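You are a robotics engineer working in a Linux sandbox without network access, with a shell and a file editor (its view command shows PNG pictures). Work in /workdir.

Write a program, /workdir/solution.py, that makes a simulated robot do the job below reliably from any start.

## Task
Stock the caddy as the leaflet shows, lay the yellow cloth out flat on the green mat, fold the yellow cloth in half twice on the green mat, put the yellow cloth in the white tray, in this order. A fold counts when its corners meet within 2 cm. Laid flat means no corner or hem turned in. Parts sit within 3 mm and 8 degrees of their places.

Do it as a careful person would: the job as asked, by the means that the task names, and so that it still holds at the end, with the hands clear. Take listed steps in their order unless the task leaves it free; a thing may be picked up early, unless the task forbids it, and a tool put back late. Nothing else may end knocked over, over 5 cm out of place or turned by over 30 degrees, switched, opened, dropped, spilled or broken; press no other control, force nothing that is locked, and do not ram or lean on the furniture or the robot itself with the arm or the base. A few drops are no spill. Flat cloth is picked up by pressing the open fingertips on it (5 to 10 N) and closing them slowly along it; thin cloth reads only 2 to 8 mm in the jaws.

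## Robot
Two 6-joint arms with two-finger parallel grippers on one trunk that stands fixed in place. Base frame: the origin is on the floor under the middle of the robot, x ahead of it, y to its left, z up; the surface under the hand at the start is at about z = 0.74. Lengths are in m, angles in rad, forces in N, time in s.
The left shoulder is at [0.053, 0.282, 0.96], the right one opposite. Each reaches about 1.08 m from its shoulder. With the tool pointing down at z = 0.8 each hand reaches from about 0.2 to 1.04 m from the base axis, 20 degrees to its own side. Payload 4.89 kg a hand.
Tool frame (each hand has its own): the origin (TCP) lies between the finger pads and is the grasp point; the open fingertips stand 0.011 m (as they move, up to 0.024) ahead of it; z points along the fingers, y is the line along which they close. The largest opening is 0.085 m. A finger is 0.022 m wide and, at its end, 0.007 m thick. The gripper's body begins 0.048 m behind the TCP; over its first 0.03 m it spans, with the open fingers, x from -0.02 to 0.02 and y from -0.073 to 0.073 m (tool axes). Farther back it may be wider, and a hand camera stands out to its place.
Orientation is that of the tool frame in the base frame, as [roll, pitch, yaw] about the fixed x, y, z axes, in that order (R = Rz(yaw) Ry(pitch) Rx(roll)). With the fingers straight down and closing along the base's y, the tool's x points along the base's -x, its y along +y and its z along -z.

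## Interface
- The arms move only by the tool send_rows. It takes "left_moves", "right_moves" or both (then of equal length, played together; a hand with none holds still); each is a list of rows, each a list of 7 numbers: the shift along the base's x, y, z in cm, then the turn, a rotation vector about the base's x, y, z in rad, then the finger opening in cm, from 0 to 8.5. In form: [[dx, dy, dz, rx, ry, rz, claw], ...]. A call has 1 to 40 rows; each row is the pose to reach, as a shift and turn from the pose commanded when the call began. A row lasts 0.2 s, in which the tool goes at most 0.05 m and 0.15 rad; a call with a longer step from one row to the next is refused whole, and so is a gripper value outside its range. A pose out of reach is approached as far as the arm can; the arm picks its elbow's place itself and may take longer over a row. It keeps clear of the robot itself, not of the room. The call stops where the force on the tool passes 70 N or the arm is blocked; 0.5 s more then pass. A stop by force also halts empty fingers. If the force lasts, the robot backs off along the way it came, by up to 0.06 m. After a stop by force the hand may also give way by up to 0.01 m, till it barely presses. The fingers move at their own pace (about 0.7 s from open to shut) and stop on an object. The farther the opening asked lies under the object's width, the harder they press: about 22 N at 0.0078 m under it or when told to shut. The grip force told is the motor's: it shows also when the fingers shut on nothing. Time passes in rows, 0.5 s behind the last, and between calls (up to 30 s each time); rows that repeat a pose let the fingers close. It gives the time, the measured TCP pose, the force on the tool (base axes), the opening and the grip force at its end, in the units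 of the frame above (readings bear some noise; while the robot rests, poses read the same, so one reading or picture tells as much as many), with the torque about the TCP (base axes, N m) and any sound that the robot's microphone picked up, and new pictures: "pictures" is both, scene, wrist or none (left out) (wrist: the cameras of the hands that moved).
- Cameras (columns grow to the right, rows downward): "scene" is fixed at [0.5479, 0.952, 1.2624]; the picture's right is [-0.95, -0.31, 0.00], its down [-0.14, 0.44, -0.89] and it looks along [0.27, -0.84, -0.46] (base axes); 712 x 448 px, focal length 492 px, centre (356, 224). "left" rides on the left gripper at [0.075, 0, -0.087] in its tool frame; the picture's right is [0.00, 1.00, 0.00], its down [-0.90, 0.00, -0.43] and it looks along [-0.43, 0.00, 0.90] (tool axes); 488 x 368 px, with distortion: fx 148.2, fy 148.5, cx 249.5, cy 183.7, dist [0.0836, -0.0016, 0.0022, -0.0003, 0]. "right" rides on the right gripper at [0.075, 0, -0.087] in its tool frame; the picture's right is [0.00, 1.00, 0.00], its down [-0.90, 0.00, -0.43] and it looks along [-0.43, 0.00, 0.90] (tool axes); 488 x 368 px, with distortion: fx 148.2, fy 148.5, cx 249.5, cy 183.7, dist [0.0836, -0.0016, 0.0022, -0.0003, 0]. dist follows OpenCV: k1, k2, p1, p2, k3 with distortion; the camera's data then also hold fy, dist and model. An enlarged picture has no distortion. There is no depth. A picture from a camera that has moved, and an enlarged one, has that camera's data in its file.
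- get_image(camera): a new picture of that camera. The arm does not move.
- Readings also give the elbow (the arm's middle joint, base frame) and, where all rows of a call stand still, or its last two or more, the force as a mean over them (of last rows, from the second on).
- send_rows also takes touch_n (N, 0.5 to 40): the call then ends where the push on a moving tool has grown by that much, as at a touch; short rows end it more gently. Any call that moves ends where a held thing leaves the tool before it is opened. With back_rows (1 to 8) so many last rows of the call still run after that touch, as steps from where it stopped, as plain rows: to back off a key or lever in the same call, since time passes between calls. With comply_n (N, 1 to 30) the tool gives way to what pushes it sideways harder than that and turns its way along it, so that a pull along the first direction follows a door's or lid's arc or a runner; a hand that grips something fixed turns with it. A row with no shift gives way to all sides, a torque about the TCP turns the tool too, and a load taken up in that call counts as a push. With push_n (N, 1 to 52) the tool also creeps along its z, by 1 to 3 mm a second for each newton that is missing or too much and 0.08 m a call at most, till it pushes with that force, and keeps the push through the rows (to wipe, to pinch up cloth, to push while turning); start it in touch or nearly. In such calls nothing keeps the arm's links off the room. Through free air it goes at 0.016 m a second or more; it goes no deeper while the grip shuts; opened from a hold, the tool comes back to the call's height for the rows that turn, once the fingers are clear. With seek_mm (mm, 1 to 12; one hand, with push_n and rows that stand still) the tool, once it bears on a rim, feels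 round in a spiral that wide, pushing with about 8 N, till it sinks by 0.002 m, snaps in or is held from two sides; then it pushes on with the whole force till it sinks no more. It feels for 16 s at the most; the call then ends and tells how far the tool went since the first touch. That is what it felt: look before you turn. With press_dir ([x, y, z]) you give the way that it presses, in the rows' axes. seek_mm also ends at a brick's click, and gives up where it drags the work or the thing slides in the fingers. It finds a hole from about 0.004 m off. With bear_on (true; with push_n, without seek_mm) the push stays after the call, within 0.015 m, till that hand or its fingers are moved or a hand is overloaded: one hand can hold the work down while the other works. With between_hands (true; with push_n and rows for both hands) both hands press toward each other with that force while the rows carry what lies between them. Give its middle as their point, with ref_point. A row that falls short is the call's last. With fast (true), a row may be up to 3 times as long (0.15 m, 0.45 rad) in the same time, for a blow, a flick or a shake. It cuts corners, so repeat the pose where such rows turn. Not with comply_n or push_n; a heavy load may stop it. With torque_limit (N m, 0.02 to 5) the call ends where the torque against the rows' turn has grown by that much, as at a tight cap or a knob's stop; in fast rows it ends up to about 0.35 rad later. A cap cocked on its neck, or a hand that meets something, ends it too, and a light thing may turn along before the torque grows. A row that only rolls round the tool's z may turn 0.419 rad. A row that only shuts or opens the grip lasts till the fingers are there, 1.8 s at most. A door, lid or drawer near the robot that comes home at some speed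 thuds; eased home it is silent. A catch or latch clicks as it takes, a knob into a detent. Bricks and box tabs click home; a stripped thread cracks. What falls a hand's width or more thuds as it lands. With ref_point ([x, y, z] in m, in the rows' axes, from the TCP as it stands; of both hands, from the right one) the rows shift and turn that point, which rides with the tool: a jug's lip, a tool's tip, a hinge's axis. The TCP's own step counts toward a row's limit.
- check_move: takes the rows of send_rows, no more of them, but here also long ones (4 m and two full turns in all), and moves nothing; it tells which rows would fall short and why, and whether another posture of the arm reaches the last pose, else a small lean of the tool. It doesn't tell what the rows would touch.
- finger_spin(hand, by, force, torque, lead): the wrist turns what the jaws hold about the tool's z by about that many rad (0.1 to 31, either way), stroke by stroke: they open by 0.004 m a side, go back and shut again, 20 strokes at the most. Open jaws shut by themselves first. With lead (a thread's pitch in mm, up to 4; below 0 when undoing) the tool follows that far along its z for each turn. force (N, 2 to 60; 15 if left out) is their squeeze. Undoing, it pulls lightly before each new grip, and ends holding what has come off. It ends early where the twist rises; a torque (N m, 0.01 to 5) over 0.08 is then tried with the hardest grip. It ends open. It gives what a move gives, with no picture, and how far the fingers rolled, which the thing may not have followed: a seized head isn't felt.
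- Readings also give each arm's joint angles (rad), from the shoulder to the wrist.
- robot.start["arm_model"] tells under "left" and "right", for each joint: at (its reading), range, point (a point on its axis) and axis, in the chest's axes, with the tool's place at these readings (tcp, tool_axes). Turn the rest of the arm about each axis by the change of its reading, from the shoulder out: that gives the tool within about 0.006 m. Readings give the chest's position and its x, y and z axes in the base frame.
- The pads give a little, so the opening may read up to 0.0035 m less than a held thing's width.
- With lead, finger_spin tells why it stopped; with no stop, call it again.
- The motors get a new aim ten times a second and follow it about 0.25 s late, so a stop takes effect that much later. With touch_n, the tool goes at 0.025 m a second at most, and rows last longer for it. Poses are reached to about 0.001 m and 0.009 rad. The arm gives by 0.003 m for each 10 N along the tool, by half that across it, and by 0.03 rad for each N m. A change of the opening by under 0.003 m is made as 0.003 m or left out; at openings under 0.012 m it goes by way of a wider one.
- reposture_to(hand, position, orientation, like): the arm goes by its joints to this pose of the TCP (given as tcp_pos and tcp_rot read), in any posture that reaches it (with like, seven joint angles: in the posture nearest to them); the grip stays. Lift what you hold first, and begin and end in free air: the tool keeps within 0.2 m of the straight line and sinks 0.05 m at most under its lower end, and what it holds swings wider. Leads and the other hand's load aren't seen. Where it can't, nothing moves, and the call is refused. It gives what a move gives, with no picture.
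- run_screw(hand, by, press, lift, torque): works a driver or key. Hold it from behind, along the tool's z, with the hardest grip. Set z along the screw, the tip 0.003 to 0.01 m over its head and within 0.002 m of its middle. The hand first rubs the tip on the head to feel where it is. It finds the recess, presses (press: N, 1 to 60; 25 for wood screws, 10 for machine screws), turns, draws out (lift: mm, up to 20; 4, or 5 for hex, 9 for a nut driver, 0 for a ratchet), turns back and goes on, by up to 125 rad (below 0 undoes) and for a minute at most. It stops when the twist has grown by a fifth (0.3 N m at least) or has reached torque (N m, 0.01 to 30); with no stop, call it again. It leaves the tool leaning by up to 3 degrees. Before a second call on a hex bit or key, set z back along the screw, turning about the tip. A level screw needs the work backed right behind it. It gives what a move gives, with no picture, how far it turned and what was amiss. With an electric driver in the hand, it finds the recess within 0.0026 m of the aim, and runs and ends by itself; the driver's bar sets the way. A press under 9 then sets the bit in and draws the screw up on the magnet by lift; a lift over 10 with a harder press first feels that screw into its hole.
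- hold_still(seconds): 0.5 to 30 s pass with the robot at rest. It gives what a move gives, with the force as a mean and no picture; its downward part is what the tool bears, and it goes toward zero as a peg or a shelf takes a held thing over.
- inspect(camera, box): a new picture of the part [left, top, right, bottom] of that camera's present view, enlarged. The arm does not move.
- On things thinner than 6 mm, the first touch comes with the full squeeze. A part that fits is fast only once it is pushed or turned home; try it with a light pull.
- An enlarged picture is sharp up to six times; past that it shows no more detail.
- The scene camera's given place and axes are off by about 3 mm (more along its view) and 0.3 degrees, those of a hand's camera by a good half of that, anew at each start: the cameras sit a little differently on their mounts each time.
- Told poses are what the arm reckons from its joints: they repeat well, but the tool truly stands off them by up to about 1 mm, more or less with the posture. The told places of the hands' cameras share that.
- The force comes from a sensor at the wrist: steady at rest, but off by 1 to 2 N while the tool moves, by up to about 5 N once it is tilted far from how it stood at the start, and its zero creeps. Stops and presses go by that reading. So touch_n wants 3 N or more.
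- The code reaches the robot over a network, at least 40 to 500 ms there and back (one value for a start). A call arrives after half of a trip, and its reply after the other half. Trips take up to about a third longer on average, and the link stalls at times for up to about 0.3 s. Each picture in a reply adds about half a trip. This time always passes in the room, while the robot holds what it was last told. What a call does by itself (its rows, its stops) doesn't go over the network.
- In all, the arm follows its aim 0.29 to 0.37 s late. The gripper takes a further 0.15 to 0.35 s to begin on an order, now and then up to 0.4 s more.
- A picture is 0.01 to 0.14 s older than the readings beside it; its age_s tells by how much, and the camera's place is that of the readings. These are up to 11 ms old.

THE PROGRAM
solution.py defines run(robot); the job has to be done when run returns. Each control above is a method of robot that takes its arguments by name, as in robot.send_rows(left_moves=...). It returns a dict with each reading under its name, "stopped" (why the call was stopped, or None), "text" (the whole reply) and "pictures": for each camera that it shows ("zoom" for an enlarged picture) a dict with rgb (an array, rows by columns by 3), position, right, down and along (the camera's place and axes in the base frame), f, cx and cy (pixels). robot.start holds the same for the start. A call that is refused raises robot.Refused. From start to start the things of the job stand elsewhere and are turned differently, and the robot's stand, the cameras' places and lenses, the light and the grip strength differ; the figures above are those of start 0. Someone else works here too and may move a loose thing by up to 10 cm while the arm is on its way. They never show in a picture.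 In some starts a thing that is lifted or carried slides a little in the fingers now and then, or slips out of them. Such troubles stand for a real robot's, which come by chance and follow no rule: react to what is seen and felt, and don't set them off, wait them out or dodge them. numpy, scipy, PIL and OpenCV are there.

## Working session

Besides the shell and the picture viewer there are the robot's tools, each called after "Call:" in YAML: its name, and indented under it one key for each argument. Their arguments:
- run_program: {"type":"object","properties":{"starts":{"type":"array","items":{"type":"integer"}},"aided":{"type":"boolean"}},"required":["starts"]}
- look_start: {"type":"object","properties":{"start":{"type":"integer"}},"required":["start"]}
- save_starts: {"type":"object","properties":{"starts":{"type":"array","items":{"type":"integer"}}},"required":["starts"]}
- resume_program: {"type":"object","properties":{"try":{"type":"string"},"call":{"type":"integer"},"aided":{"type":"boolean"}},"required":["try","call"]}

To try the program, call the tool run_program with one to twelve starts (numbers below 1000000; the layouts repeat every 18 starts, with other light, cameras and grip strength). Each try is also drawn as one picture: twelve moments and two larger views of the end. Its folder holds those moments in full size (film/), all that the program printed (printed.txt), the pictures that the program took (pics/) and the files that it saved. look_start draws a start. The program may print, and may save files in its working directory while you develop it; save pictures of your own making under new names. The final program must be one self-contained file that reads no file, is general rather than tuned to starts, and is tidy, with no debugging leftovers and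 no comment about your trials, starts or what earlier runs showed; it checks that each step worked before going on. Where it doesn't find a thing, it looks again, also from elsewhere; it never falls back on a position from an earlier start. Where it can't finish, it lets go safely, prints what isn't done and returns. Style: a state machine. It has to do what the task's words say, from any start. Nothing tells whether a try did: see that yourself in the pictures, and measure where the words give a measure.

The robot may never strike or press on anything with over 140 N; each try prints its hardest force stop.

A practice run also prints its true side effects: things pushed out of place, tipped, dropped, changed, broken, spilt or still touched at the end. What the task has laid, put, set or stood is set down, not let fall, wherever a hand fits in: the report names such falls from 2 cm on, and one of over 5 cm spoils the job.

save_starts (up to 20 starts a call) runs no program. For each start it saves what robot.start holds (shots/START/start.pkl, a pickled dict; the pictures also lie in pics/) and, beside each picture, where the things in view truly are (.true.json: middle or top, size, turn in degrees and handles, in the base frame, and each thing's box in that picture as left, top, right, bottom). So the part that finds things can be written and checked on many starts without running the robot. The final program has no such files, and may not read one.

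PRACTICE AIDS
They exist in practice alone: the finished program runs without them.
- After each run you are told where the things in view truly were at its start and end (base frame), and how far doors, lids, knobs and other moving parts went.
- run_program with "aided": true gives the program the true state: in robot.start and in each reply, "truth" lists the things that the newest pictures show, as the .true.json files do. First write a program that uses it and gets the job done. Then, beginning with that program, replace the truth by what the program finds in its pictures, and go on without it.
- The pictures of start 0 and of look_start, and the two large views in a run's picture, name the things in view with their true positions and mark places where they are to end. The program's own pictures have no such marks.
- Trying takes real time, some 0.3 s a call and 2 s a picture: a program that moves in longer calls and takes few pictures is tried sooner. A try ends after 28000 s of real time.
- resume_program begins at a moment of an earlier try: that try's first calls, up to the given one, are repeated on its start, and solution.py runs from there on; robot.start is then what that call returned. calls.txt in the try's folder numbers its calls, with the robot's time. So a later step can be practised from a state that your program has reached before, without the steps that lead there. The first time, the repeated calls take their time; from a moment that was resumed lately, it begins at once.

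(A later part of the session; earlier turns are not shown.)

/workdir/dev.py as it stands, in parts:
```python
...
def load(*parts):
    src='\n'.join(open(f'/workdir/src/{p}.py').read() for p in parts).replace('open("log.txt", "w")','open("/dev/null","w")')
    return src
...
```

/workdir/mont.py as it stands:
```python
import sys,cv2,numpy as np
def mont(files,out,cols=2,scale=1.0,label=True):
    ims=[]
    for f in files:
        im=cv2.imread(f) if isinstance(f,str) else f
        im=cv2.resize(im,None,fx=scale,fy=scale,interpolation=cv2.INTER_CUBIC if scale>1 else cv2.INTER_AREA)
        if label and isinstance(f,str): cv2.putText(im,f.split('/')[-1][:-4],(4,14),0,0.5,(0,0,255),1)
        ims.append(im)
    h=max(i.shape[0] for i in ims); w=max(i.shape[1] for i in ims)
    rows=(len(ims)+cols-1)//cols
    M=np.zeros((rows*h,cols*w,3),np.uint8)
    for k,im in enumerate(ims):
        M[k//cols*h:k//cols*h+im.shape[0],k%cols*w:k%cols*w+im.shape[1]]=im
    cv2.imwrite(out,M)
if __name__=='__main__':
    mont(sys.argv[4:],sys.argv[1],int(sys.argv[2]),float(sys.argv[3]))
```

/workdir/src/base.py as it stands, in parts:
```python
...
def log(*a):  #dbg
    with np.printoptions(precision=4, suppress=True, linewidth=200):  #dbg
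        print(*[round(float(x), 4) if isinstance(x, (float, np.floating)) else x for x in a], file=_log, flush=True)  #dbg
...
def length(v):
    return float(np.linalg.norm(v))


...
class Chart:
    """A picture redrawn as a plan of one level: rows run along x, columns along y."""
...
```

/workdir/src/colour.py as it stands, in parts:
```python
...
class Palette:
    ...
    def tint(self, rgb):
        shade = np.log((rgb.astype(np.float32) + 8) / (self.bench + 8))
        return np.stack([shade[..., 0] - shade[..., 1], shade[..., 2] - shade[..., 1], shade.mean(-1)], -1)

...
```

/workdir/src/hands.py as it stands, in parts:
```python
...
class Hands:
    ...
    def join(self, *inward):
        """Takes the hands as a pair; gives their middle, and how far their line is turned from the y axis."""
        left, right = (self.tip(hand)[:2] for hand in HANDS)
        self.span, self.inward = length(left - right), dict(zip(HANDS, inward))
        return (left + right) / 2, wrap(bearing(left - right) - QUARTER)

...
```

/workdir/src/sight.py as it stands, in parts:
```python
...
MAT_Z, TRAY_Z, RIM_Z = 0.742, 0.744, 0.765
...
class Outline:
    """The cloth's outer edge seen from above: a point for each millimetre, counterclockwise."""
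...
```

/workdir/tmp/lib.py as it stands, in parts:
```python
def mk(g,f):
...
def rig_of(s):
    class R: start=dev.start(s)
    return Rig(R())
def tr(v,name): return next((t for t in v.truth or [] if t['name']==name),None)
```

```bash
cd /workdir && cat src/base.py src/colour.py; diff tmp/src_046/cloth.py src/cloth.py
```

```text
import copy
import itertools
import math
import pickle, time  #dbg

import cv2
import numpy as np
from scipy import ndimage, optimize
from scipy.spatial.transform import Rotation

HANDS = ("left", "right")
SIDES = {"left": 1, "right": -1}
TABLE_Z = 0.74
OPEN = 0.085
TIP = 0.0235            # the fingertips stand this far ahead of the TCP when nearly shut
CAMERA_IN_TOOL = np.array([0.075, 0.0, -0.087])
UP = np.array([0.0, 0.0, 1.0])
DOWN = [0, 0, -1]
QUARTER = math.pi / 2


_log = open("log.txt", "w")  #dbg
def log(*a):  #dbg
    with np.printoptions(precision=4, suppress=True, linewidth=200):  #dbg
        print(*[round(float(x), 4) if isinstance(x, (float, np.floating)) else x for x in a], file=_log, flush=True)  #dbg
class Failure(Exception):
    """A step could not be done."""


# ---------------------------------------------------------------- geometry

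def vec(*values):
    return np.array(values, float)


def at(xy, z):
    return vec(xy[0], xy[1], z)


def length(v):
    return float(np.linalg.norm(v))


def unit(v):
    return np.asarray(v, float) / max(length(v), 1e-9)


def heading(angle):
    return vec(math.cos(angle), math.sin(angle))


def bearing(v):
    return math.atan2(v[1], v[0])


def across(v):
    return vec(-v[1], v[0])


def wrap(angle, period=2 * math.pi):
    return (angle + period / 2) % period - period / 2


def turn(rotvec):
    return Rotation.from_rotvec(np.asarray(rotvec, float)).as_matrix()


def turn_between(a, b):
    return Rotation.from_matrix(b @ a.T).as_rotvec()


def box_points(low, high, *levels):
    return np.array([(x, y, z) for x in (low[0], high[0]) for y in (low[1], high[1]) for z in levels])


def plan_grid(low, high, z, cell):
    xs, ys = (np.arange(a, b, cell) for a, b in zip(low, high))
    return np.stack([*np.meshgrid(xs, ys, indexing="ij"), np.full((len(xs), len(ys)), z)], -1)


def tool(yaw=0.0, pitch=0.0):
    """Fingers down, closing across the heading `yaw` and leaning toward it by `pitch`."""
    return turn([0, 0, yaw]) @ turn([0, -pitch, 0]) @ np.diag([-1.0, 1.0, -1.0])


def leaned(rot, toward, angle):
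    """The orientation `rot` with its fingers swung toward a level direction."""
    return turn(angle * unit(vec(toward[1], -toward[0], 0))) @ rot


def resting_place(hand):
    return vec(0.55, SIDES[hand] * 0.4, 1.0)


def fingertip(opening):
    """How far the fingertips stand ahead of the TCP at an opening."""
    return 0.024 - 0.057 + math.sqrt(0.057 ** 2 - (opening / 2 - 0.007) ** 2)


def finger_hull(opening):
    """Points on one finger and its links, in the tool frame."""
    half, tip = opening / 2, fingertip(opening)
    side = [(half, tip, 0.011), (half + 0.007, tip, 0.011), (half + 0.013, tip - 0.008, 0.011),
            (half + 0.014, tip - 0.02, 0.011), (half + 0.016, tip - 0.036, 0.014), (half + 0.03, tip - 0.044, 0.012),
            (half + 0.031, tip - 0.054, 0.012), (0.067, -0.068, 0.012), (half + 0.004, tip - 0.042, 0.02)]
    return np.array([(s * x, y, z) for y, z, x in side for s in (-1, 0, 1)])


def hand_hull(opening):
    """Points on the fingers, the palm, the box beside it and the camera, in the tool frame."""
    finger = finger_hull(opening)
    finger = np.vstack([finger, (finger[3:-3] + finger[6:]) / 2])
    faces = (((-0.02, -0.035), (0.02, 0.035), -0.048), ((-0.035, -0.015), (0.035, 0.015), -0.062),
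             ((-0.014, -0.069), (0.014, 0.069), -0.066), ((-0.058, -0.017), (-0.04, 0.017), -0.078),
             ((0.062, -0.014), (0.09, 0.014), -0.078), ((0.08, -0.014), (0.099, 0.014), -0.1))
    body = [(x, y, z) for low, high, z in faces
            for x, y in itertools.product(*(np.linspace(a, b, 2 + int((b - a) / 0.016)) for a, b in zip(low, high)))]
    return np.vstack([finger, finger * (1, -1, 1), body])


# ---------------------------------------------------------------- pictures

class View:
    """A picture with its camera's geometry."""

    def __init__(self, picture):
        self.rgb = picture.get("rgb")
        self.position = vec(*picture["position"])
        self.axes = np.array([picture["right"], picture["down"], picture["along"]], float)
        self.focal = vec(picture["f"], picture.get("fy", picture["f"]))
        self.centre = vec(picture["cx"], picture["cy"])
        self.dist = picture.get("dist")

    def pixels(self, points):
        local = (np.asarray(points, float) - self.position) @ self.axes.T
        xy = local[..., :2] / np.maximum(local[..., 2:], 1e-3)
        if self.dist is not None:
            k1, k2, p1, p2 = self.dist[:4]
            xy = np.clip(xy, -3, 3)
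            x, y = xy[..., 0], xy[..., 1]
            r2 = x * x + y * y
            gain = 1 + k1 * r2 + k2 * r2 * r2
            xy = np.stack([x * gain + 2 * p1 * x * y + p2 * (r2 + 2 * x * x),
                           y * gain + p1 * (r2 + 2 * y * y) + 2 * p2 * x * y], -1)
        return xy * self.focal + self.centre - 0.5

    def rays(self, pixels):
        xy = (np.asarray(pixels, float) + 0.5 - self.centre) / self.focal
        if self.dist is not None:
            xy = cv2.undistortPoints(xy.reshape(-1, 1, 2), np.eye(3), vec(*self.dist)).reshape(xy.shape)
        return np.concatenate([xy, np.ones_like(xy[..., :1])], -1) @ self.axes

    def on_level(self, pixels, z):
        rays = self.rays(pixels)
        return self.position + rays * ((z - self.position[2]) / np.minimum(rays[..., 2:], -1e-3))

    def sample(self, points, layer=None):
        """The picture, or a layer drawn from it, at a grid of points; zero where they lie outside it."""
        uv = self.pixels(points).astype(np.float32)
        return cv2.remap(self.rgb if layer is None else layer, uv[..., 0], uv[..., 1], cv2.INTER_LINEAR)

    def shifted(self, error):
        """This view from a camera that is off by a shift and a turn, both in its own axes."""
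        view = copy.copy(self)
        view.position, view.axes = self.position + error[:3] @ self.axes, turn(error[3:]).T @ self.axes
        return view


class Chart:
    """A picture redrawn as a plan of one level: rows run along x, columns along y."""

    def __init__(self, view, low, high, z, cell=0.001):
        self.low, self.cell = vec(*low), cell
        self.points = plan_grid(low, high, z, cell)
        self.rgb = view.sample(self.points)

    def outline(self, mask):
        """The outer edge of the largest patch of `mask`, as points of the base frame."""
        contours, _ = cv2.findContours(mask.astype(np.uint8), cv2.RETR_EXTERNAL, cv2.CHAIN_APPROX_NONE)
        if not contours:
            return None
        return self.low + max(contours, key=cv2.contourArea)[:, 0, ::-1] * self.cell


# ---------------------------------------------------------------- the robot

class Rig:
    """The robot, moved by absolute poses."""

    UPPER_ARM, FOREARM, WRIST_SIDE, WRIST_LINK, WRIST_TO_TCP = 0.425, 0.392, 0.134, 0.1, 0.242

    def __init__(self, robot):
        self.robot = robot
        self.last = robot.start
        self.grip = {h: min(OPEN, self.width(h)) for h in HANDS}
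        chest = vec(*robot.start["chest position"])
        self.shoulder = {h: chest + robot.start["arm_model"][h]["point"][0] for h in HANDS}
        self.ranges = {h: np.delete(robot.start["arm_model"][h]["range"], 2, 0) for h in HANDS}
        self.lens = {h: View(robot.start["pictures"][h]) for h in HANDS}
        self.mount = {h: self.lens[h].axes @ self.rot(h) for h in HANDS}
        self.error = {h: np.zeros(6) for h in HANDS}
        self.palette = {h: Palette() for h in HANDS}
        for h in HANDS:  #dbg
            try: self.palette[h].learn(self.lens[h], SIDES[h])  #dbg
            except Exception: pass  #dbg
        self.scene = View(robot.start["pictures"]["scene"])  #dbg
        self.calls, self.truth = 0, robot.start.get("truth")  #dbg

    def pos(self, hand):
        return vec(*self.last[hand + "_tcp_pos"])

    def rot(self, hand):
        return Rotation.from_euler("xyz", self.last[hand + "_tcp_rot"]).as_matrix()

    def width(self, hand):
        return self.last[hand + "_grip_width"]

    def force(self, hand):
        return vec(*self.last[hand + "_contact_force"])

    def wrist(self, hand, pos, rot):
        """For a pose: the forearm's end as seen from the shoulder, the arm's swing and the link that follows."""
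        side = -SIDES[hand]
        centre = pos - self.WRIST_TO_TCP * rot[:, 2] - self.shoulder[hand]
        swing = bearing(centre) - math.asin(side * self.WRIST_SIDE / max(length(centre[:2]), 0.15))
        normal = at(across(heading(swing)), 0)
        link = unit(np.cross(rot[:, 2], normal))
        return centre - self.WRIST_LINK * link - side * self.WRIST_SIDE * normal, swing, link

    def joints(self, hand, pos, rot):
        """The six joint angles for a pose, in the posture that the arm starts in; None out of reach."""
        wrist, swing, link = self.wrist(hand, pos, rot)
        side, ahead, normal = -SIDES[hand], at(heading(swing), 0), at(across(heading(swing)), 0)
        a, b, span = self.UPPER_ARM, self.FOREARM, length(wrist)
        if not 0.1 < span < a + b - 0.008:
            return None
        elbow = math.acos((span ** 2 - a * a - b * b) / (2 * a * b))
        lift = math.atan2(wrist @ ahead, wrist[2]) - math.atan2(b * math.sin(elbow), a + b * math.cos(elbow))
        return vec(swing, lift, elbow, lift + elbow + math.atan2(link[2], link @ ahead),
                   math.acos(side * rot[:, 2] @ normal), math.atan2(rot[:, 1] @ link, -rot[:, 0] @ link))

    def reaches(self, hand, pos, rot):
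        angles = self.joints(hand, pos, rot)
        low, high = self.ranges[hand].T
        return angles is not None and bool(np.all((angles > low + 0.05) & (angles < high - 0.05)))

    def within_reach(self, hand, pos, rot):
        """The orientation nearest to `rot`, leaning outward, in which the hand reaches `pos`."""
        outward = (pos - self.shoulder[hand])[:2]
        for angle in np.arange(0, 1.0, 0.02):
            if self.reaches(hand, pos, leaned(rot, outward, angle)):
                return leaned(rot, outward, angle)
        return rot

    def move(self, step=0.045, swing=0.13, grip_step=1.0, hold=0, **options):
        """Takes left= and right= lists of (position, orientation, opening); None keeps a value."""
        ways = {h: options.pop(h) for h in HANDS if h in options}
        now = {h: (self.pos(h), self.rot(h), self.grip[h]) for h in ways}
        base = dict(now)
        path = {h: [] for h in ways}
        for goals in zip(*ways.values()):
            goal = {h: tuple(a if b is None else b for a, b in zip(now[h], g)) for h, g in zip(ways, goals)}
            spin = {h: turn_between(now[h][1], goal[h][1]) for h in ways}
            count = max(1, *(math.ceil(max(length(goal[h][0] - now[h][0]) / step, length(spin[h]) / swing,
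                                           abs(goal[h][2] - now[h][2]) / grip_step) - 1e-6) for h in ways))
            for h in ways:
                (p, r, g), (p1, _, g1) = now[h], goal[h]
                path[h] += [(p + t * (p1 - p), turn(t * spin[h]) @ r, g + t * (g1 - g))
                            for t in np.arange(1, count + 1) / count]
            now = goal
        for h in ways:
            path[h] += path[h][-1:] * hold
        for first in range(0, len(path[next(iter(ways))]), 40):
            rows = {}
            for h in ways:
                part = path[h][first:first + 40]
                rows[h + "_moves"] = [[*map(float, 100 * (p - base[h][0])), *map(float, turn_between(base[h][1], r)),
                                       float(np.clip(100 * g, 0, 100 * OPEN))] for p, r, g in part]
                base[h], self.grip[h] = part[-1], part[-1][2]
            self.last = self.robot.send_rows(**rows, **options)
            self.note(ways)  #dbg
            if self.last["stopped"]:
                break
        return self.last["stopped"]

    def note(self, hands):  #dbg
        self.calls += 1; L = self.last  #dbg
        extra = [l[:150] for l in L["text"].split("\n") if not l.startswith(("left_", "right_", "chest", "time", "left joints", "right joints"))]  #dbg
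        log(f"  #{self.calls} t={L['time']}", *[f"{h[0]}:{L[h+'_tcp_pos']} F{L[h+'_contact_force']} w{L[h+'_grip_width']} g{L[h+'_finger_force']}" for h in hands], *extra)  #dbg

    def learn_colours(self):
        self.move(**{h: [(vec(0.68, SIDES[h] * 0.32, 1.02), tool(), OPEN)] for h in HANDS}, hold=1, pictures="wrist")
        for hand, side in SIDES.items():
            self.palette[hand].learn(View(self.last["pictures"][hand]), side)

    def camera(self, hand):
        """The hand's camera as it stands, without a picture."""
        pos, rot = self.pos(hand), self.rot(hand)
        lens, axes = self.lens[hand], self.mount[hand] @ rot.T
        return View(dict(position=pos + rot @ CAMERA_IN_TOOL, right=axes[0], down=axes[1], along=axes[2],
                         f=lens.focal[0], fy=lens.focal[1], cx=lens.centre[0], cy=lens.centre[1], dist=lens.dist))

    def zoom(self, camera, points, tag=""):
        """An enlarged picture that holds the given points, with its pixels sorted by colour."""
        view = self.scene if camera == "scene" else self.camera(camera)
        size = vec(*(self.scene if camera == "scene" else self.lens[camera]).rgb.shape[1::-1])
        uv = np.clip(view.pixels(points).reshape(-1, 2), 0, size)
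        middle = (uv.min(0) + uv.max(0)) / 2
        half = size / 2 * np.clip((np.ptp(uv, axis=0) / size).max(), 1 / 6, 1)
        middle = np.clip(middle, half, size - half)
        reply = self.robot.inspect(camera=camera, box=[int(round(v)) for v in (*(middle - half), *(middle + half))])
        self.calls += 1; self.truth = reply.get("truth")  #dbg
        pickle.dump(dict(pic=reply["pictures"]["zoom"], truth=self.truth, camera=camera, error=self.error.get(camera), last={k: v for k, v in self.last.items() if k not in ("pictures", "truth")}), open(f"z{self.calls:03d}_{tag}.pkl", "wb"))  #dbg
        log(f"  #{self.calls} zoom {camera} {tag}")  #dbg
        if camera == "scene": return None  #dbg
        view = View(reply["pictures"]["zoom"]).shifted(self.error[camera])
        view.clear = np.ones(view.rgb.shape[:2], np.float32)
        for side in (1, -1):
            finger = finger_hull(self.width(camera)) * (1.15, side, 1)
            outline = view.pixels(self.pos(camera) + finger[finger[:, 2] > -0.06] @ self.rot(camera).T)
            cv2.fillConvexPoly(view.clear, cv2.convexHull(np.int32(outline)), 0)
        view.clear = cv2.erode(view.clear, np.ones((7, 7)))
        view.shares = {name: share * view.clear for name, share in self.palette[camera].shares(view.rgb).items()}
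        return view
def true_thing(rig, name):  #dbg
    return next((t for t in rig.truth or [] if t["name"] == name), None)  #dbg


# ---------------------------------------------------------------- colours

class Palette:
    """Sorts a camera's pixels by their tint against the bare bench. Gloss may wash a tint out."""

    # log red/green, log blue/green, log brightness; palest part of the tint; spread of the hue, of the brightness
    TINTS = {
        "bench": (0.0, 0.01, -0.2, 1, 0.06, 0.35), "floor": (-0.08, 0.12, -0.7, 0.3, 0.07, 0.3),
        "white": (-0.05, 0.1, 0.27, 0.8, 0.05, 0.1), "black": (-0.01, 0.03, -1.8, 1, 0.13, 0.45),
        "mat": (-0.47, -0.06, -0.45, 0.6, 0.045, 0.35), "green": (-0.62, -0.36, -0.75, 0.38, 0.055, 0.45),
        "orange": (0.65, -0.6, -0.6, 0.5, 0.09, 0.5), "red": (0.92, -0.05, -0.85, 0.5, 0.07, 0.5),
        "blue": (-0.52, 0.66, -0.75, 0.45, 0.09, 0.5), "yellow": (0.07, -0.82, -0.4, 0.4, 0.07, 0.5),
        "pink": (0.38, 0.18, -0.45, 0.6, 0.06, 0.4), "purple": (0.35, 0.68, -0.8, 0.4, 0.06, 0.45),
    }

    def __init__(self):
        self.bench = None

    def learn(self, view, side):
        """Takes the bench's colour from the front of it, on one side of the mat."""
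        ys = sorted((0.23 * side, 0.55 * side))
        pixels = Chart(view, (0.66, ys[0]), (0.86, ys[1]), TABLE_Z, 0.003).rgb.reshape(-1, 3)
        pale = pixels.min(1) > np.maximum(0.5 * pixels.max(1), 45)
        self.bench = np.median(pixels[pale], 0).astype(np.float32)
        log('PALETTE', side, self.bench, pale.mean())  #dbg

    def tint(self, rgb):
        shade = np.log((rgb.astype(np.float32) + 8) / (self.bench + 8))
        return np.stack([shade[..., 0] - shade[..., 1], shade[..., 2] - shade[..., 1], shade.mean(-1)], -1)

    def shares(self, rgb):
        """For each colour, how likely each pixel is to be of it."""
        red, blue, light = cv2.split(self.tint(rgb))
        odds = {}
        for name, (r, b, level, palest, hue_spread, spread) in self.TINTS.items():
            part = np.clip((red * r + blue * b) / (r * r + b * b), palest, 1.1)
            miss = ((red - part * r) ** 2 + (blue - part * b) ** 2) / hue_spread ** 2 + ((light - level) / spread) ** 2
            odds[name] = np.exp(-0.5 * miss)
        total = sum(odds.values()) + 1e-6
        return {name: value / total for name, value in odds.items()}
67c67
<                 for distance in (80, 70, 60):
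---
>                 for distance in (74, 59):
198,199c198,199
<         way, goal = heading(slant), vec(self.edge - 0.042, self.mat[1])
<         marks = ((-0.06, 0.33, 0), (-0.01, 0.27, 0), (0.14, 0.12, 0), (0.275, 0.03, -0.2))
---
>         way, goal = heading(slant), vec(self.edge - 0.042, max(self.mat[1], 0.0))
>         marks = ((-0.1, 0.33, 0), (-0.07, 0.26, 0), (0.035, 0.19, 0), (0.14, 0.12, 0), (0.275, 0.03, -0.2))
258c258
<         half = self.sheet.lengths[::2].mean() / 2       # from the far corners, as slack gathers at the near ones
---
>         half = max(self.sheet.lengths[::2].mean(), SIDE) / 2    # from the far corners, as slack gathers at the near
272c272
<             return vec(self.edge + SIDE / 2 - 0.022, self.mat[1] - y), height, lean
---
>             return vec(self.edge + SIDE / 2 - 0.023, self.mat[1] - y), height, lean
295c295
<         goal = np.mean(far, 0) - (0.0105 + overhang.mean(), 0)
---
>         goal = np.mean(far, 0) + (-0.0085 - overhang.mean(), 0.005)     # the top layers will creep back when towed
300c300
<         hands.go(**{h: [(hands.tip(h) + away, self.rig.rot(h)) for away in ((0.025, 0, 0), (0.03, 0, 0.07))]
---
>         hands.go(**{h: [(hands.tip(h) + away, self.rig.rot(h)) for away in ((0.012, 0, 0.016), (0.02, 0, 0.07))]
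339a340
>         if int(self.rig.robot.start["left_tcp_pos"][0] * 1e4) % 3: spot = spot - 0.006 * behind; log('SHALLOW')  #dbg
```

```bash
cd /workdir && cat tmp/lay.py; ls runs | tail -30; python3 tmp/lay.py 046 050; python3 tmp/tow.py 046 050
```

```text
import sys,glob,pickle,numpy as np
np.set_printoptions(precision=0,suppress=True,linewidth=220,floatmode='fixed')
def cloth(f):
    t=[t for t in pickle.load(open(f,'rb'))['truth'] or [] if t['name']=='yellow cloth']
    return t[0] if t else None
A=[]
for run in sys.argv[1].split(','):
  for d in sorted(glob.glob(f'runs/{run}_start*')):
    fs=sorted(glob.glob(d+'/z*.pkl'),key=lambda f:int(f.split('/')[-1][1:].split('_')[0]))
    def last(tag):
        L=[f for f in fs if f.endswith('_'+tag+'.pkl')]; return cloth(L[-1]) if L else None
    cs=[last(t) for t in ('fold2','towgrip','tray')]
    if not all(cs): continue
    order=np.argsort(np.array(cs[0]['own_corners'])[:,2],kind='stable'); row=[]
    for c in cs:
        p=np.array(c['own_corners'])[order][:,:2]; m=np.array(c.get('middle') or c.get('centre'))[:2]
        u=p.mean(0)-m; a=np.arctan2(u[1],u[0])-np.pi/4; R=np.array([[np.cos(a),-np.sin(a)],[np.sin(a),np.cos(a)]])
        row.append(((p[1:]-p[0])@R*1000).ravel())
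    A.append(row); print(d[5:].ljust(12),*row)
A=np.array(A); print('mean',*A.mean(0)); print('std',*A.std(0))
046_start10
046_start12
046_start13
046_start14
046_start15
046_start16
046_start17
046_start2
046_start3
046_start5
046_start7
046_start9
048_start18
048_start5
048_start8
049_start16
049_start23
049_start26
050_start31
050_start33
050_start34
050_start35
050_start36
050_start37
050_start38
050_start40
050_start41
050_start42
050_start44
050_start46
046_start12  [-1.  1. -3.  0. -5.  0.] [-1. -1. -2. -8. -9. -8.] [  2.  -1.  -2.  -8. -10.  -7.]
046_start14  [-2. -0. -3.  1. -5. -1.] [-1. -1. -2. -7. -8. -9.] [  1.  -2.  -1. -11. -10. -10.]
046_start3   [11. -2. 10.  0. 11. -2.] [ 9. -2. 10. -4. 10. -5.] [ 6. -2.  8. -5.  4. -4.]
046_start5   [11. -2.  9. -2.  7. -4.] [ 9. -3.  8. -6.  6. -8.] [ 7. -2.  6. -6.  1. -5.]
046_start7   [-3. -0.  4.  1.  0. -4.] [ -2.   0.   6.  -5.  -1. -11.] [  1.  -1.   5.  -7.  -6. -10.]
046_start9   [0. 0. 5. 3. 7. 2.] [ -1.   0.   2.  -0. -13.  -6.] [ -2.  -2.   0.  -7. -20. -13.]
mean [ 3. -0.  4.  1.  3. -1.] [ 2. -1.  4. -5. -3. -8.] [ 2. -2.  3. -7. -7. -8.]
std [6. 1. 5. 1. 6. 2.] [5. 1. 5. 3. 8. 2.] [3. 1. 4. 2. 8. 3.]
046_start12  tray [ 992. -363.] yaw 11.0 approach-diag -30 heading-diag -6 offset [2. 3.]
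046_start14  tray [ 988. -386.] yaw 21.0 approach-diag -46 heading-diag -8 offset [-4. -1.]
046_start3   tray [1003. -382.] yaw 0.0 approach-diag -2 heading-diag 1 offset [-2.  5.]
046_start5   tray [1047. -385.] yaw 19.0 approach-diag -40 heading-diag -15 offset [7. 4.]
046_start7   tray [1007. -346.] yaw 7.0 approach-diag -30 heading-diag -17 offset [13.  6.]
046_start9   tray [1018. -312.] yaw 0.0 approach-diag -17 heading-diag -1 offset [ 6. -4.]
```

```bash
cd /workdir && cat tmp/nth.py; cat tmp/lib.py; cat dev.py | head -60
```

```text
# nth.py run width cols starts tag:n,tag:n : n-th picture of each tag
import sys,glob,pickle,cv2,numpy as np
sys.path.insert(0,'.')
from mont import mont
run,W,cols=sys.argv[1],int(sys.argv[2]),int(sys.argv[3]); ims=[]
tags=[t.split(':') for t in sys.argv[5].split(',')]
for s in sys.argv[4].split(','):
    fs=sorted(glob.glob(f'runs/{run}_start{s}/z*.pkl'),key=lambda f:int(f.split('/')[-1][1:].split('_')[0])); tg=[f.split('/')[-1].split('_',1)[1][:-4] for f in fs]
    for t,n in tags:
        L=[f for f,g in zip(fs,tg) if g==t]
        try: f=L[int(n)]
        except IndexError: ims.append(np.zeros((int(W*0.762),W,3),np.uint8)); continue
        im=pickle.load(open(f,'rb'))['pic']['rgb'][:,:,::-1].copy()
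        if im.shape[1]>500: im=im[:,62:650]
        im=cv2.resize(im,(W,int(W*0.762)),interpolation=cv2.INTER_AREA)
        cv2.putText(im,f"{s} {f.split('/')[-1][1:-4]}",(3,14),0,0.45,(0,0,255),1); ims.append(im)
mont(ims,'tmp/m.png',cols,1.0)
def mk(g,f):
    d=pickle.load(open(f,'rb')); h=d['camera']; e=d.get('error'); v=View(d['pic']).shifted(np.zeros(6) if e is None else e); g.last=d['last']; v.truth=d['truth']
    v.clear=np.ones(v.rgb.shape[:2],np.float32)
    for side in (1, -1):
        finger = finger_hull(g.width(h)) * (1.15, side, 1)
        outline = v.pixels(g.pos(h) + finger[finger[:, 2] > -0.06] @ g.rot(h).T)
        cv2.fillConvexPoly(v.clear, cv2.convexHull(np.int32(outline)), 0)
    v.clear = cv2.erode(v.clear, np.ones((7, 7)))
    v.shares={k:x*v.clear for k,x in g.palette[h].shares(v.rgb).items()}; v.hand=h; return v
def rig_of(s):
    class R: start=dev.start(s)
    return Rig(R())
def tr(v,name): return next((t for t in v.truth or [] if t['name']==name),None)
import pickle,glob,json,sys,numpy as np,cv2
from mont import mont
def load(*parts):
    src='\n'.join(open(f'/workdir/src/{p}.py').read() for p in parts).replace('open("log.txt", "w")','open("/dev/null","w")')
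    return src
def start(s): return pickle.load(open(f'/workdir/shots/{s}/start.pkl','rb'))
def things(s):
    out={}
    for f in sorted(glob.glob(f'/workdir/shots/{s}/pics/*.true.json')):
        d=json.load(open(f))
        for t in (d if isinstance(d,list) else d['things']): out.setdefault(t['name'],{}).update(t)
    return out
```

```bash
cd /workdir && python3 tmp/nth.py 050 380 4 31,33,34,35,37,41,42,44 fold2:0,tray:0 && python3 tmp/lay.py 050; grep -h "^RES fold2\|^RES tray" runs/050_start{31,33,34,35,37,41,42,44}/log.txt | cut -c1-60
```

```text
050_start31  [-7. -5. -7.  0.  0.  2.] [ -7.  -5. -11.  -2.   0.  -2.] [ -6.  -6. -16. -10.  -4. -10.]
050_start33  [-4.  2.  3.  5. -9.  4.] [ -4.   1.   3.   4. -11.   4.] [ -1.   1.  -1.  -3. -17.  -3.]
050_start34  [10.  2. -5.  1. -3.  1.] [10.  0. -4. -1. -7.  1.] [  3.  -4.  -4.  -0. -14.  -2.]
050_start35  [-2. -2. 11.  7.  2.  6.] [-3. -3.  9. -0. -6. -2.] [ -3.  -2.   5.  -2. -13.  -2.]
050_start41  [  -7.   12.   -5.   18. -110.  -63.] [  -8.   13.   -9.   19. -109.  -61.] [ -10.    9.  -11.    8. -119.  -68.]
050_start42  [-2. -1.  8.  8. -6.  4.] [-2. -2. 10. -1. -5. -4.] [  9. -19.  36. -12.  21. -17.]
050_start44  [ -3.  -1.   2.   7. -10.   7.] [ -3.  -1.   0.   4. -16.   2.] [ -2.  -2.  -1.  -1. -19.   1.]
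050_start46  [ 1. -2. -1.  5. -3.  4.] [ 2. -2. -0. -1. -3. -1.] [ 3. -3.  0. -1. -4.  0.]
mean [ -2.   1.   1.   6. -17.  -4.] [ -2.   0.  -0.   3. -20.  -8.] [ -1.  -3.   1.  -3. -21. -13.]
std [ 5.  5.  6.  5. 35. 22.] [ 5.  5.  7.  7. 34. 20.] [ 5.  7. 15.  6. 39. 22.]
RES fold2 [6, 8, 12, 12, 15, 15] [[0.913, 0.125, 0.759], [0.
RES tray [4, 11, 12, 12, 13, 20] [[0.976, -0.214, 0.754], [0
RES fold2 [5, 6, 8, 10, 14, 14] [[0.867, 0.072, 0.743], [0.8
RES tray [2, 5, 5, 18, 18, 20] [[0.945, -0.256, 0.745], [0.9
RES fold2 [6, 7, 7, 8, 13, 13] [[0.92, 0.019, 0.743], [0.915
RES tray [4, 7, 8, 14, 18, 18] [[0.972, -0.314, 0.745], [0.9
RES fold2 [5, 5, 8, 10, 15, 15] [[0.919, 0.02, 0.743], [0.91
RES tray [5, 7, 9, 11, 16, 18] [[0.975, -0.32, 0.745], [0.97
RES fold2 [3, 8, 10, 10, 13, 16] [[0.86, 0.068, 0.743], [0.8
RES tray [4, 6, 8, 11, 14, 18] [[0.885, -0.268, 0.745], [0.8
RES fold2 [5, 6, 7, 15, 17, 21] [[0.922, 0.076, 0.743], [0.9
RES fold2 [7, 14, 19, 127, 128, 133] [[0.93, 0.008, 0.743], 
RES tray [4, 14, 14, 133, 135, 138] [[0.97, -0.305, 0.745], 
RES fold2 [4, 9, 12, 12, 13, 16] [[0.92, 0.075, 0.748], [0.9
RES tray [18, 20, 21, 29, 32, 39] [[0.952, -0.298, 0.753], [
RES fold2 [4, 8, 9, 11, 12, 13] [[0.87, 0.022, 0.743], [0.86
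RES tray [2, 3, 3, 18, 19, 20] [[0.904, -0.312, 0.745], [0.9
```

View /workdir/tmp/m.png

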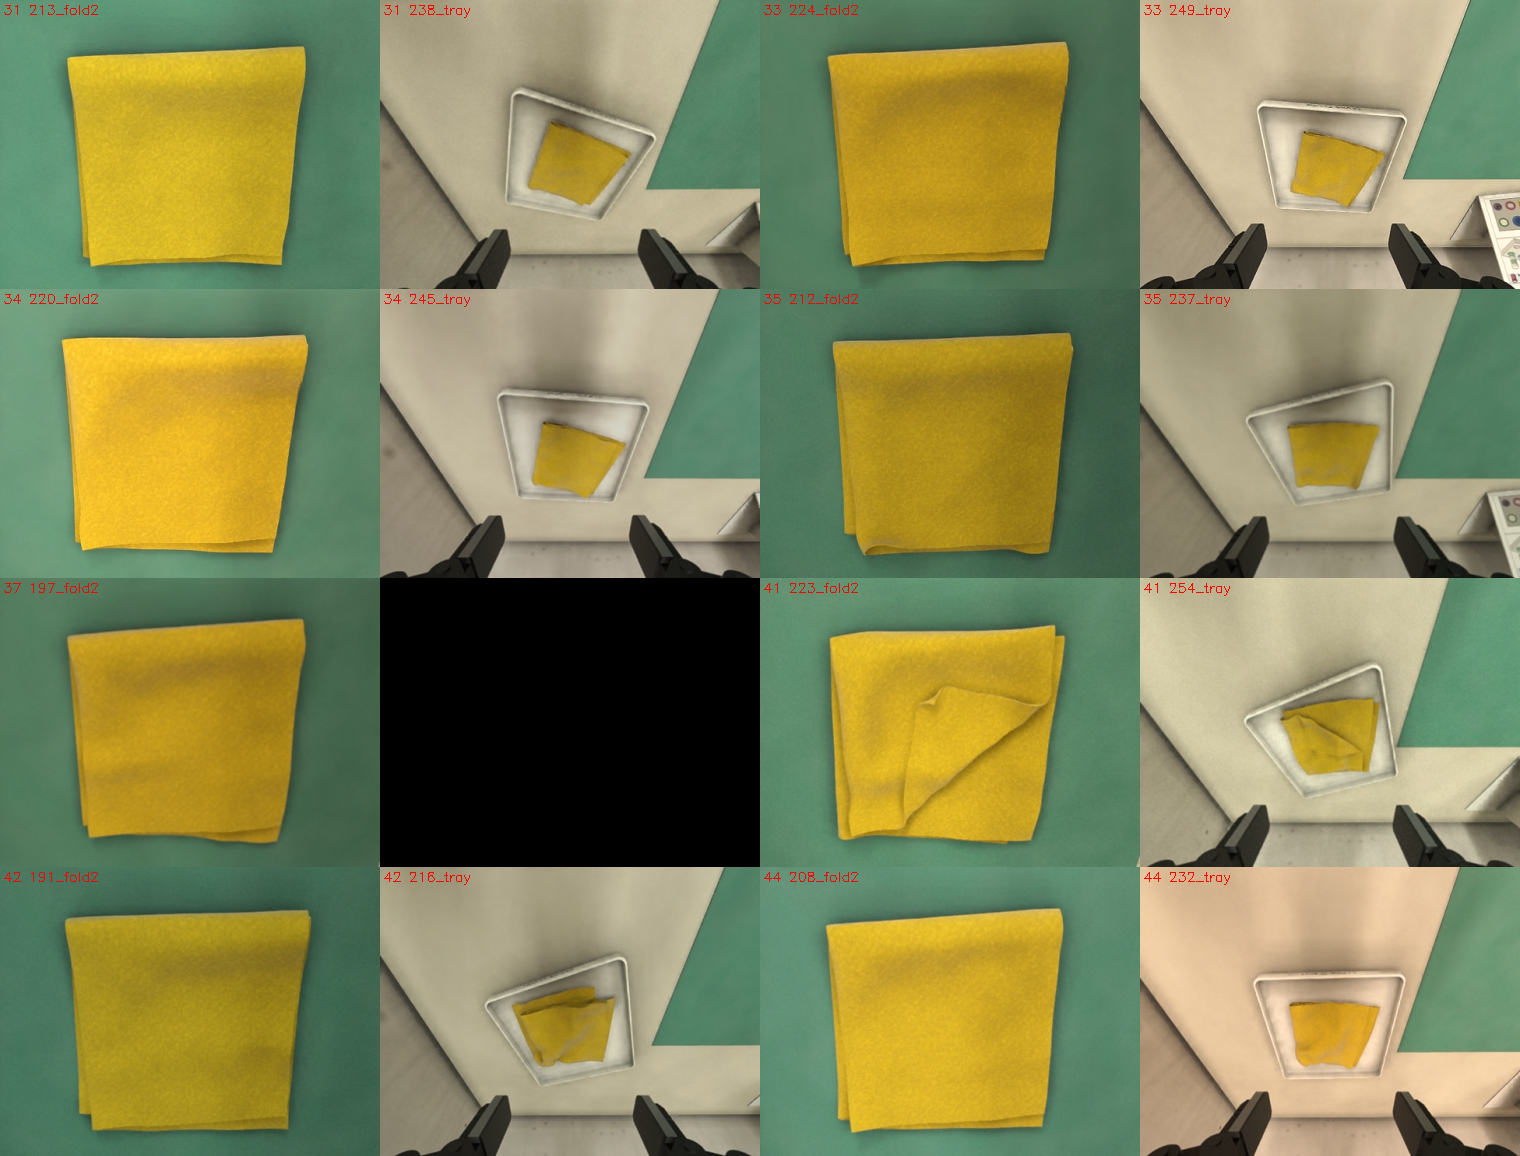

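```bash
cd /workdir && cat > tmp/inner.py <<'EOF'
import sys; sys.path.insert(0,'.')
import dev,glob,pickle
exec(dev.load('base','colour','sight'))
exec(open('tmp/lib.py').read())
g=rig_of(0)
ims=[]
for run in sys.argv[1].split(','):
  for f in sorted(glob.glob(f'runs/{run}_start*/z*_{sys.argv[2]}.pkl')):
    d=pickle.load(open(f,'rb')); h=d['camera']
    if h=='scene': continue
    L=[l for l in open(f.rsplit('/',1)[0]+'/log.txt') if l.startswith('PALETTE')]
    v=mk(g,f); c=tr(v,'yellow cloth')
    if not c: continue
    p=np.array(c['own_corners']); gap=max(length(a-b) for a in p for b in p)
    m=np.array(c.get('middle') or c.get('centre'))[:2]
    ch=Chart(v,m-0.14,m+0.14,MAT_Z+0.004)
    try: o=Outline(ch,g.palette[h])
    except Failure: continue
    light=g.palette[h].tint(ch.rgb)[...,2]
    mask=np.zeros(light.shape,np.uint8); cv2.fillPoly(mask,[np.int32((o.points-ch.low)[:,::-1]/ch.cell)],1)
    depth=ndimage.distance_transform_edt(mask)
    steep=ndimage.gaussian_gradient_magnitude(light,1.2)
    s=[np.sort(steep[depth>k])[-30] for k in (14,18,22)]
    print(f[5:].ljust(34),'gap %3d'%(gap*1000),' '.join('%.3f'%x for x in s),'med %.4f'%np.median(steep[depth>18]),np.round(np.array(cv2.minAreaRect(np.float32(o.points))[1])*1000))
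    im=np.uint8(np.clip(steep/0.04,0,1)*255); im=cv2.cvtColor(im,cv2.COLOR_GRAY2BGR); im[(depth>17.5)&(depth<18.6)]=(0,0,255)
    cv2.putText(im,f[5:17]+' %d'%(gap*1000),(3,14),0,0.45,(0,255,0),1); ims.append(cv2.resize(im,(250,250)))
dev.mont(ims,'tmp/m.png',6,1.0)
EOF
python3 tmp/inner.py 046,050,041 fold2
```

```text
046_start12/z179_fold2.pkl         gap   7 0.031 0.024 0.020 med 0.0063 [149. 150.]
046_start14/z214_fold2.pkl         gap   7 0.018 0.017 0.016 med 0.0052 [148. 150.]
046_start15/z218_fold2.pkl         gap  29 0.017 0.015 0.015 med 0.0049 [161. 153.]
046_start3/z312_fold2.pkl          gap  11 0.017 0.017 0.017 med 0.0052 [151. 149.]
046_start5/z316_fold2.pkl          gap  12 0.020 0.017 0.017 med 0.0058 [150. 152.]
046_start7/z208_fold2.pkl          gap  11 0.015 0.015 0.015 med 0.0052 [148. 151.]
046_start9/z203_fold2.pkl          gap   9 0.017 0.017 0.017 med 0.0055 [150. 152.]
050_start31/z213_fold2.pkl         gap  15 0.019 0.017 0.016 med 0.0056 [151. 152.]
050_start33/z224_fold2.pkl         gap  14 0.025 0.016 0.015 med 0.0053 [149. 155.]
050_start34/z220_fold2.pkl         gap  13 0.018 0.016 0.015 med 0.0052 [148. 152.]
050_start34/z421_fold2.pkl         gap  15 0.058 0.022 0.022 med 0.0064 [154. 151.]
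050_start35/z212_fold2.pkl         gap  15 0.023 0.020 0.019 med 0.0065 [152. 155.]
050_start36/z192_fold2.pkl         gap  14 0.018 0.016 0.015 med 0.0052 [147. 156.]
050_start37/z197_fold2.pkl         gap  20 0.017 0.015 0.015 med 0.0050 [159. 154.]
050_start41/z223_fold2.pkl         gap 132 0.139 0.139 0.139 med 0.0073 [153. 156.]
050_start42/z191_fold2.pkl         gap  15 0.021 0.018 0.018 med 0.0059 [149. 155.]
050_start44/z208_fold2.pkl         gap  13 0.019 0.017 0.015 med 0.0051 [151. 156.]
050_start46/z205_fold2.pkl         gap  10 0.017 0.017 0.017 med 0.0058 [151. 153.]
041_start1/z323_fold2.pkl          gap   9 0.031 0.028 0.026 med 0.0086 [147. 154.]
041_start15/z316_fold2.pkl         gap   7 0.018 0.018 0.018 med 0.0055 [153. 152.]
041_start4/z315_fold2.pkl          gap   7 0.020 0.018 0.017 med 0.0055 [151. 151.]
041_start5/z460_fold2.pkl          gap  16 0.024 0.023 0.022 med 0.0074 [154. 147.]
041_start8/z323_fold2.pkl          gap  13 0.028 0.026 0.026 med 0.0084 [151. 150.]
```

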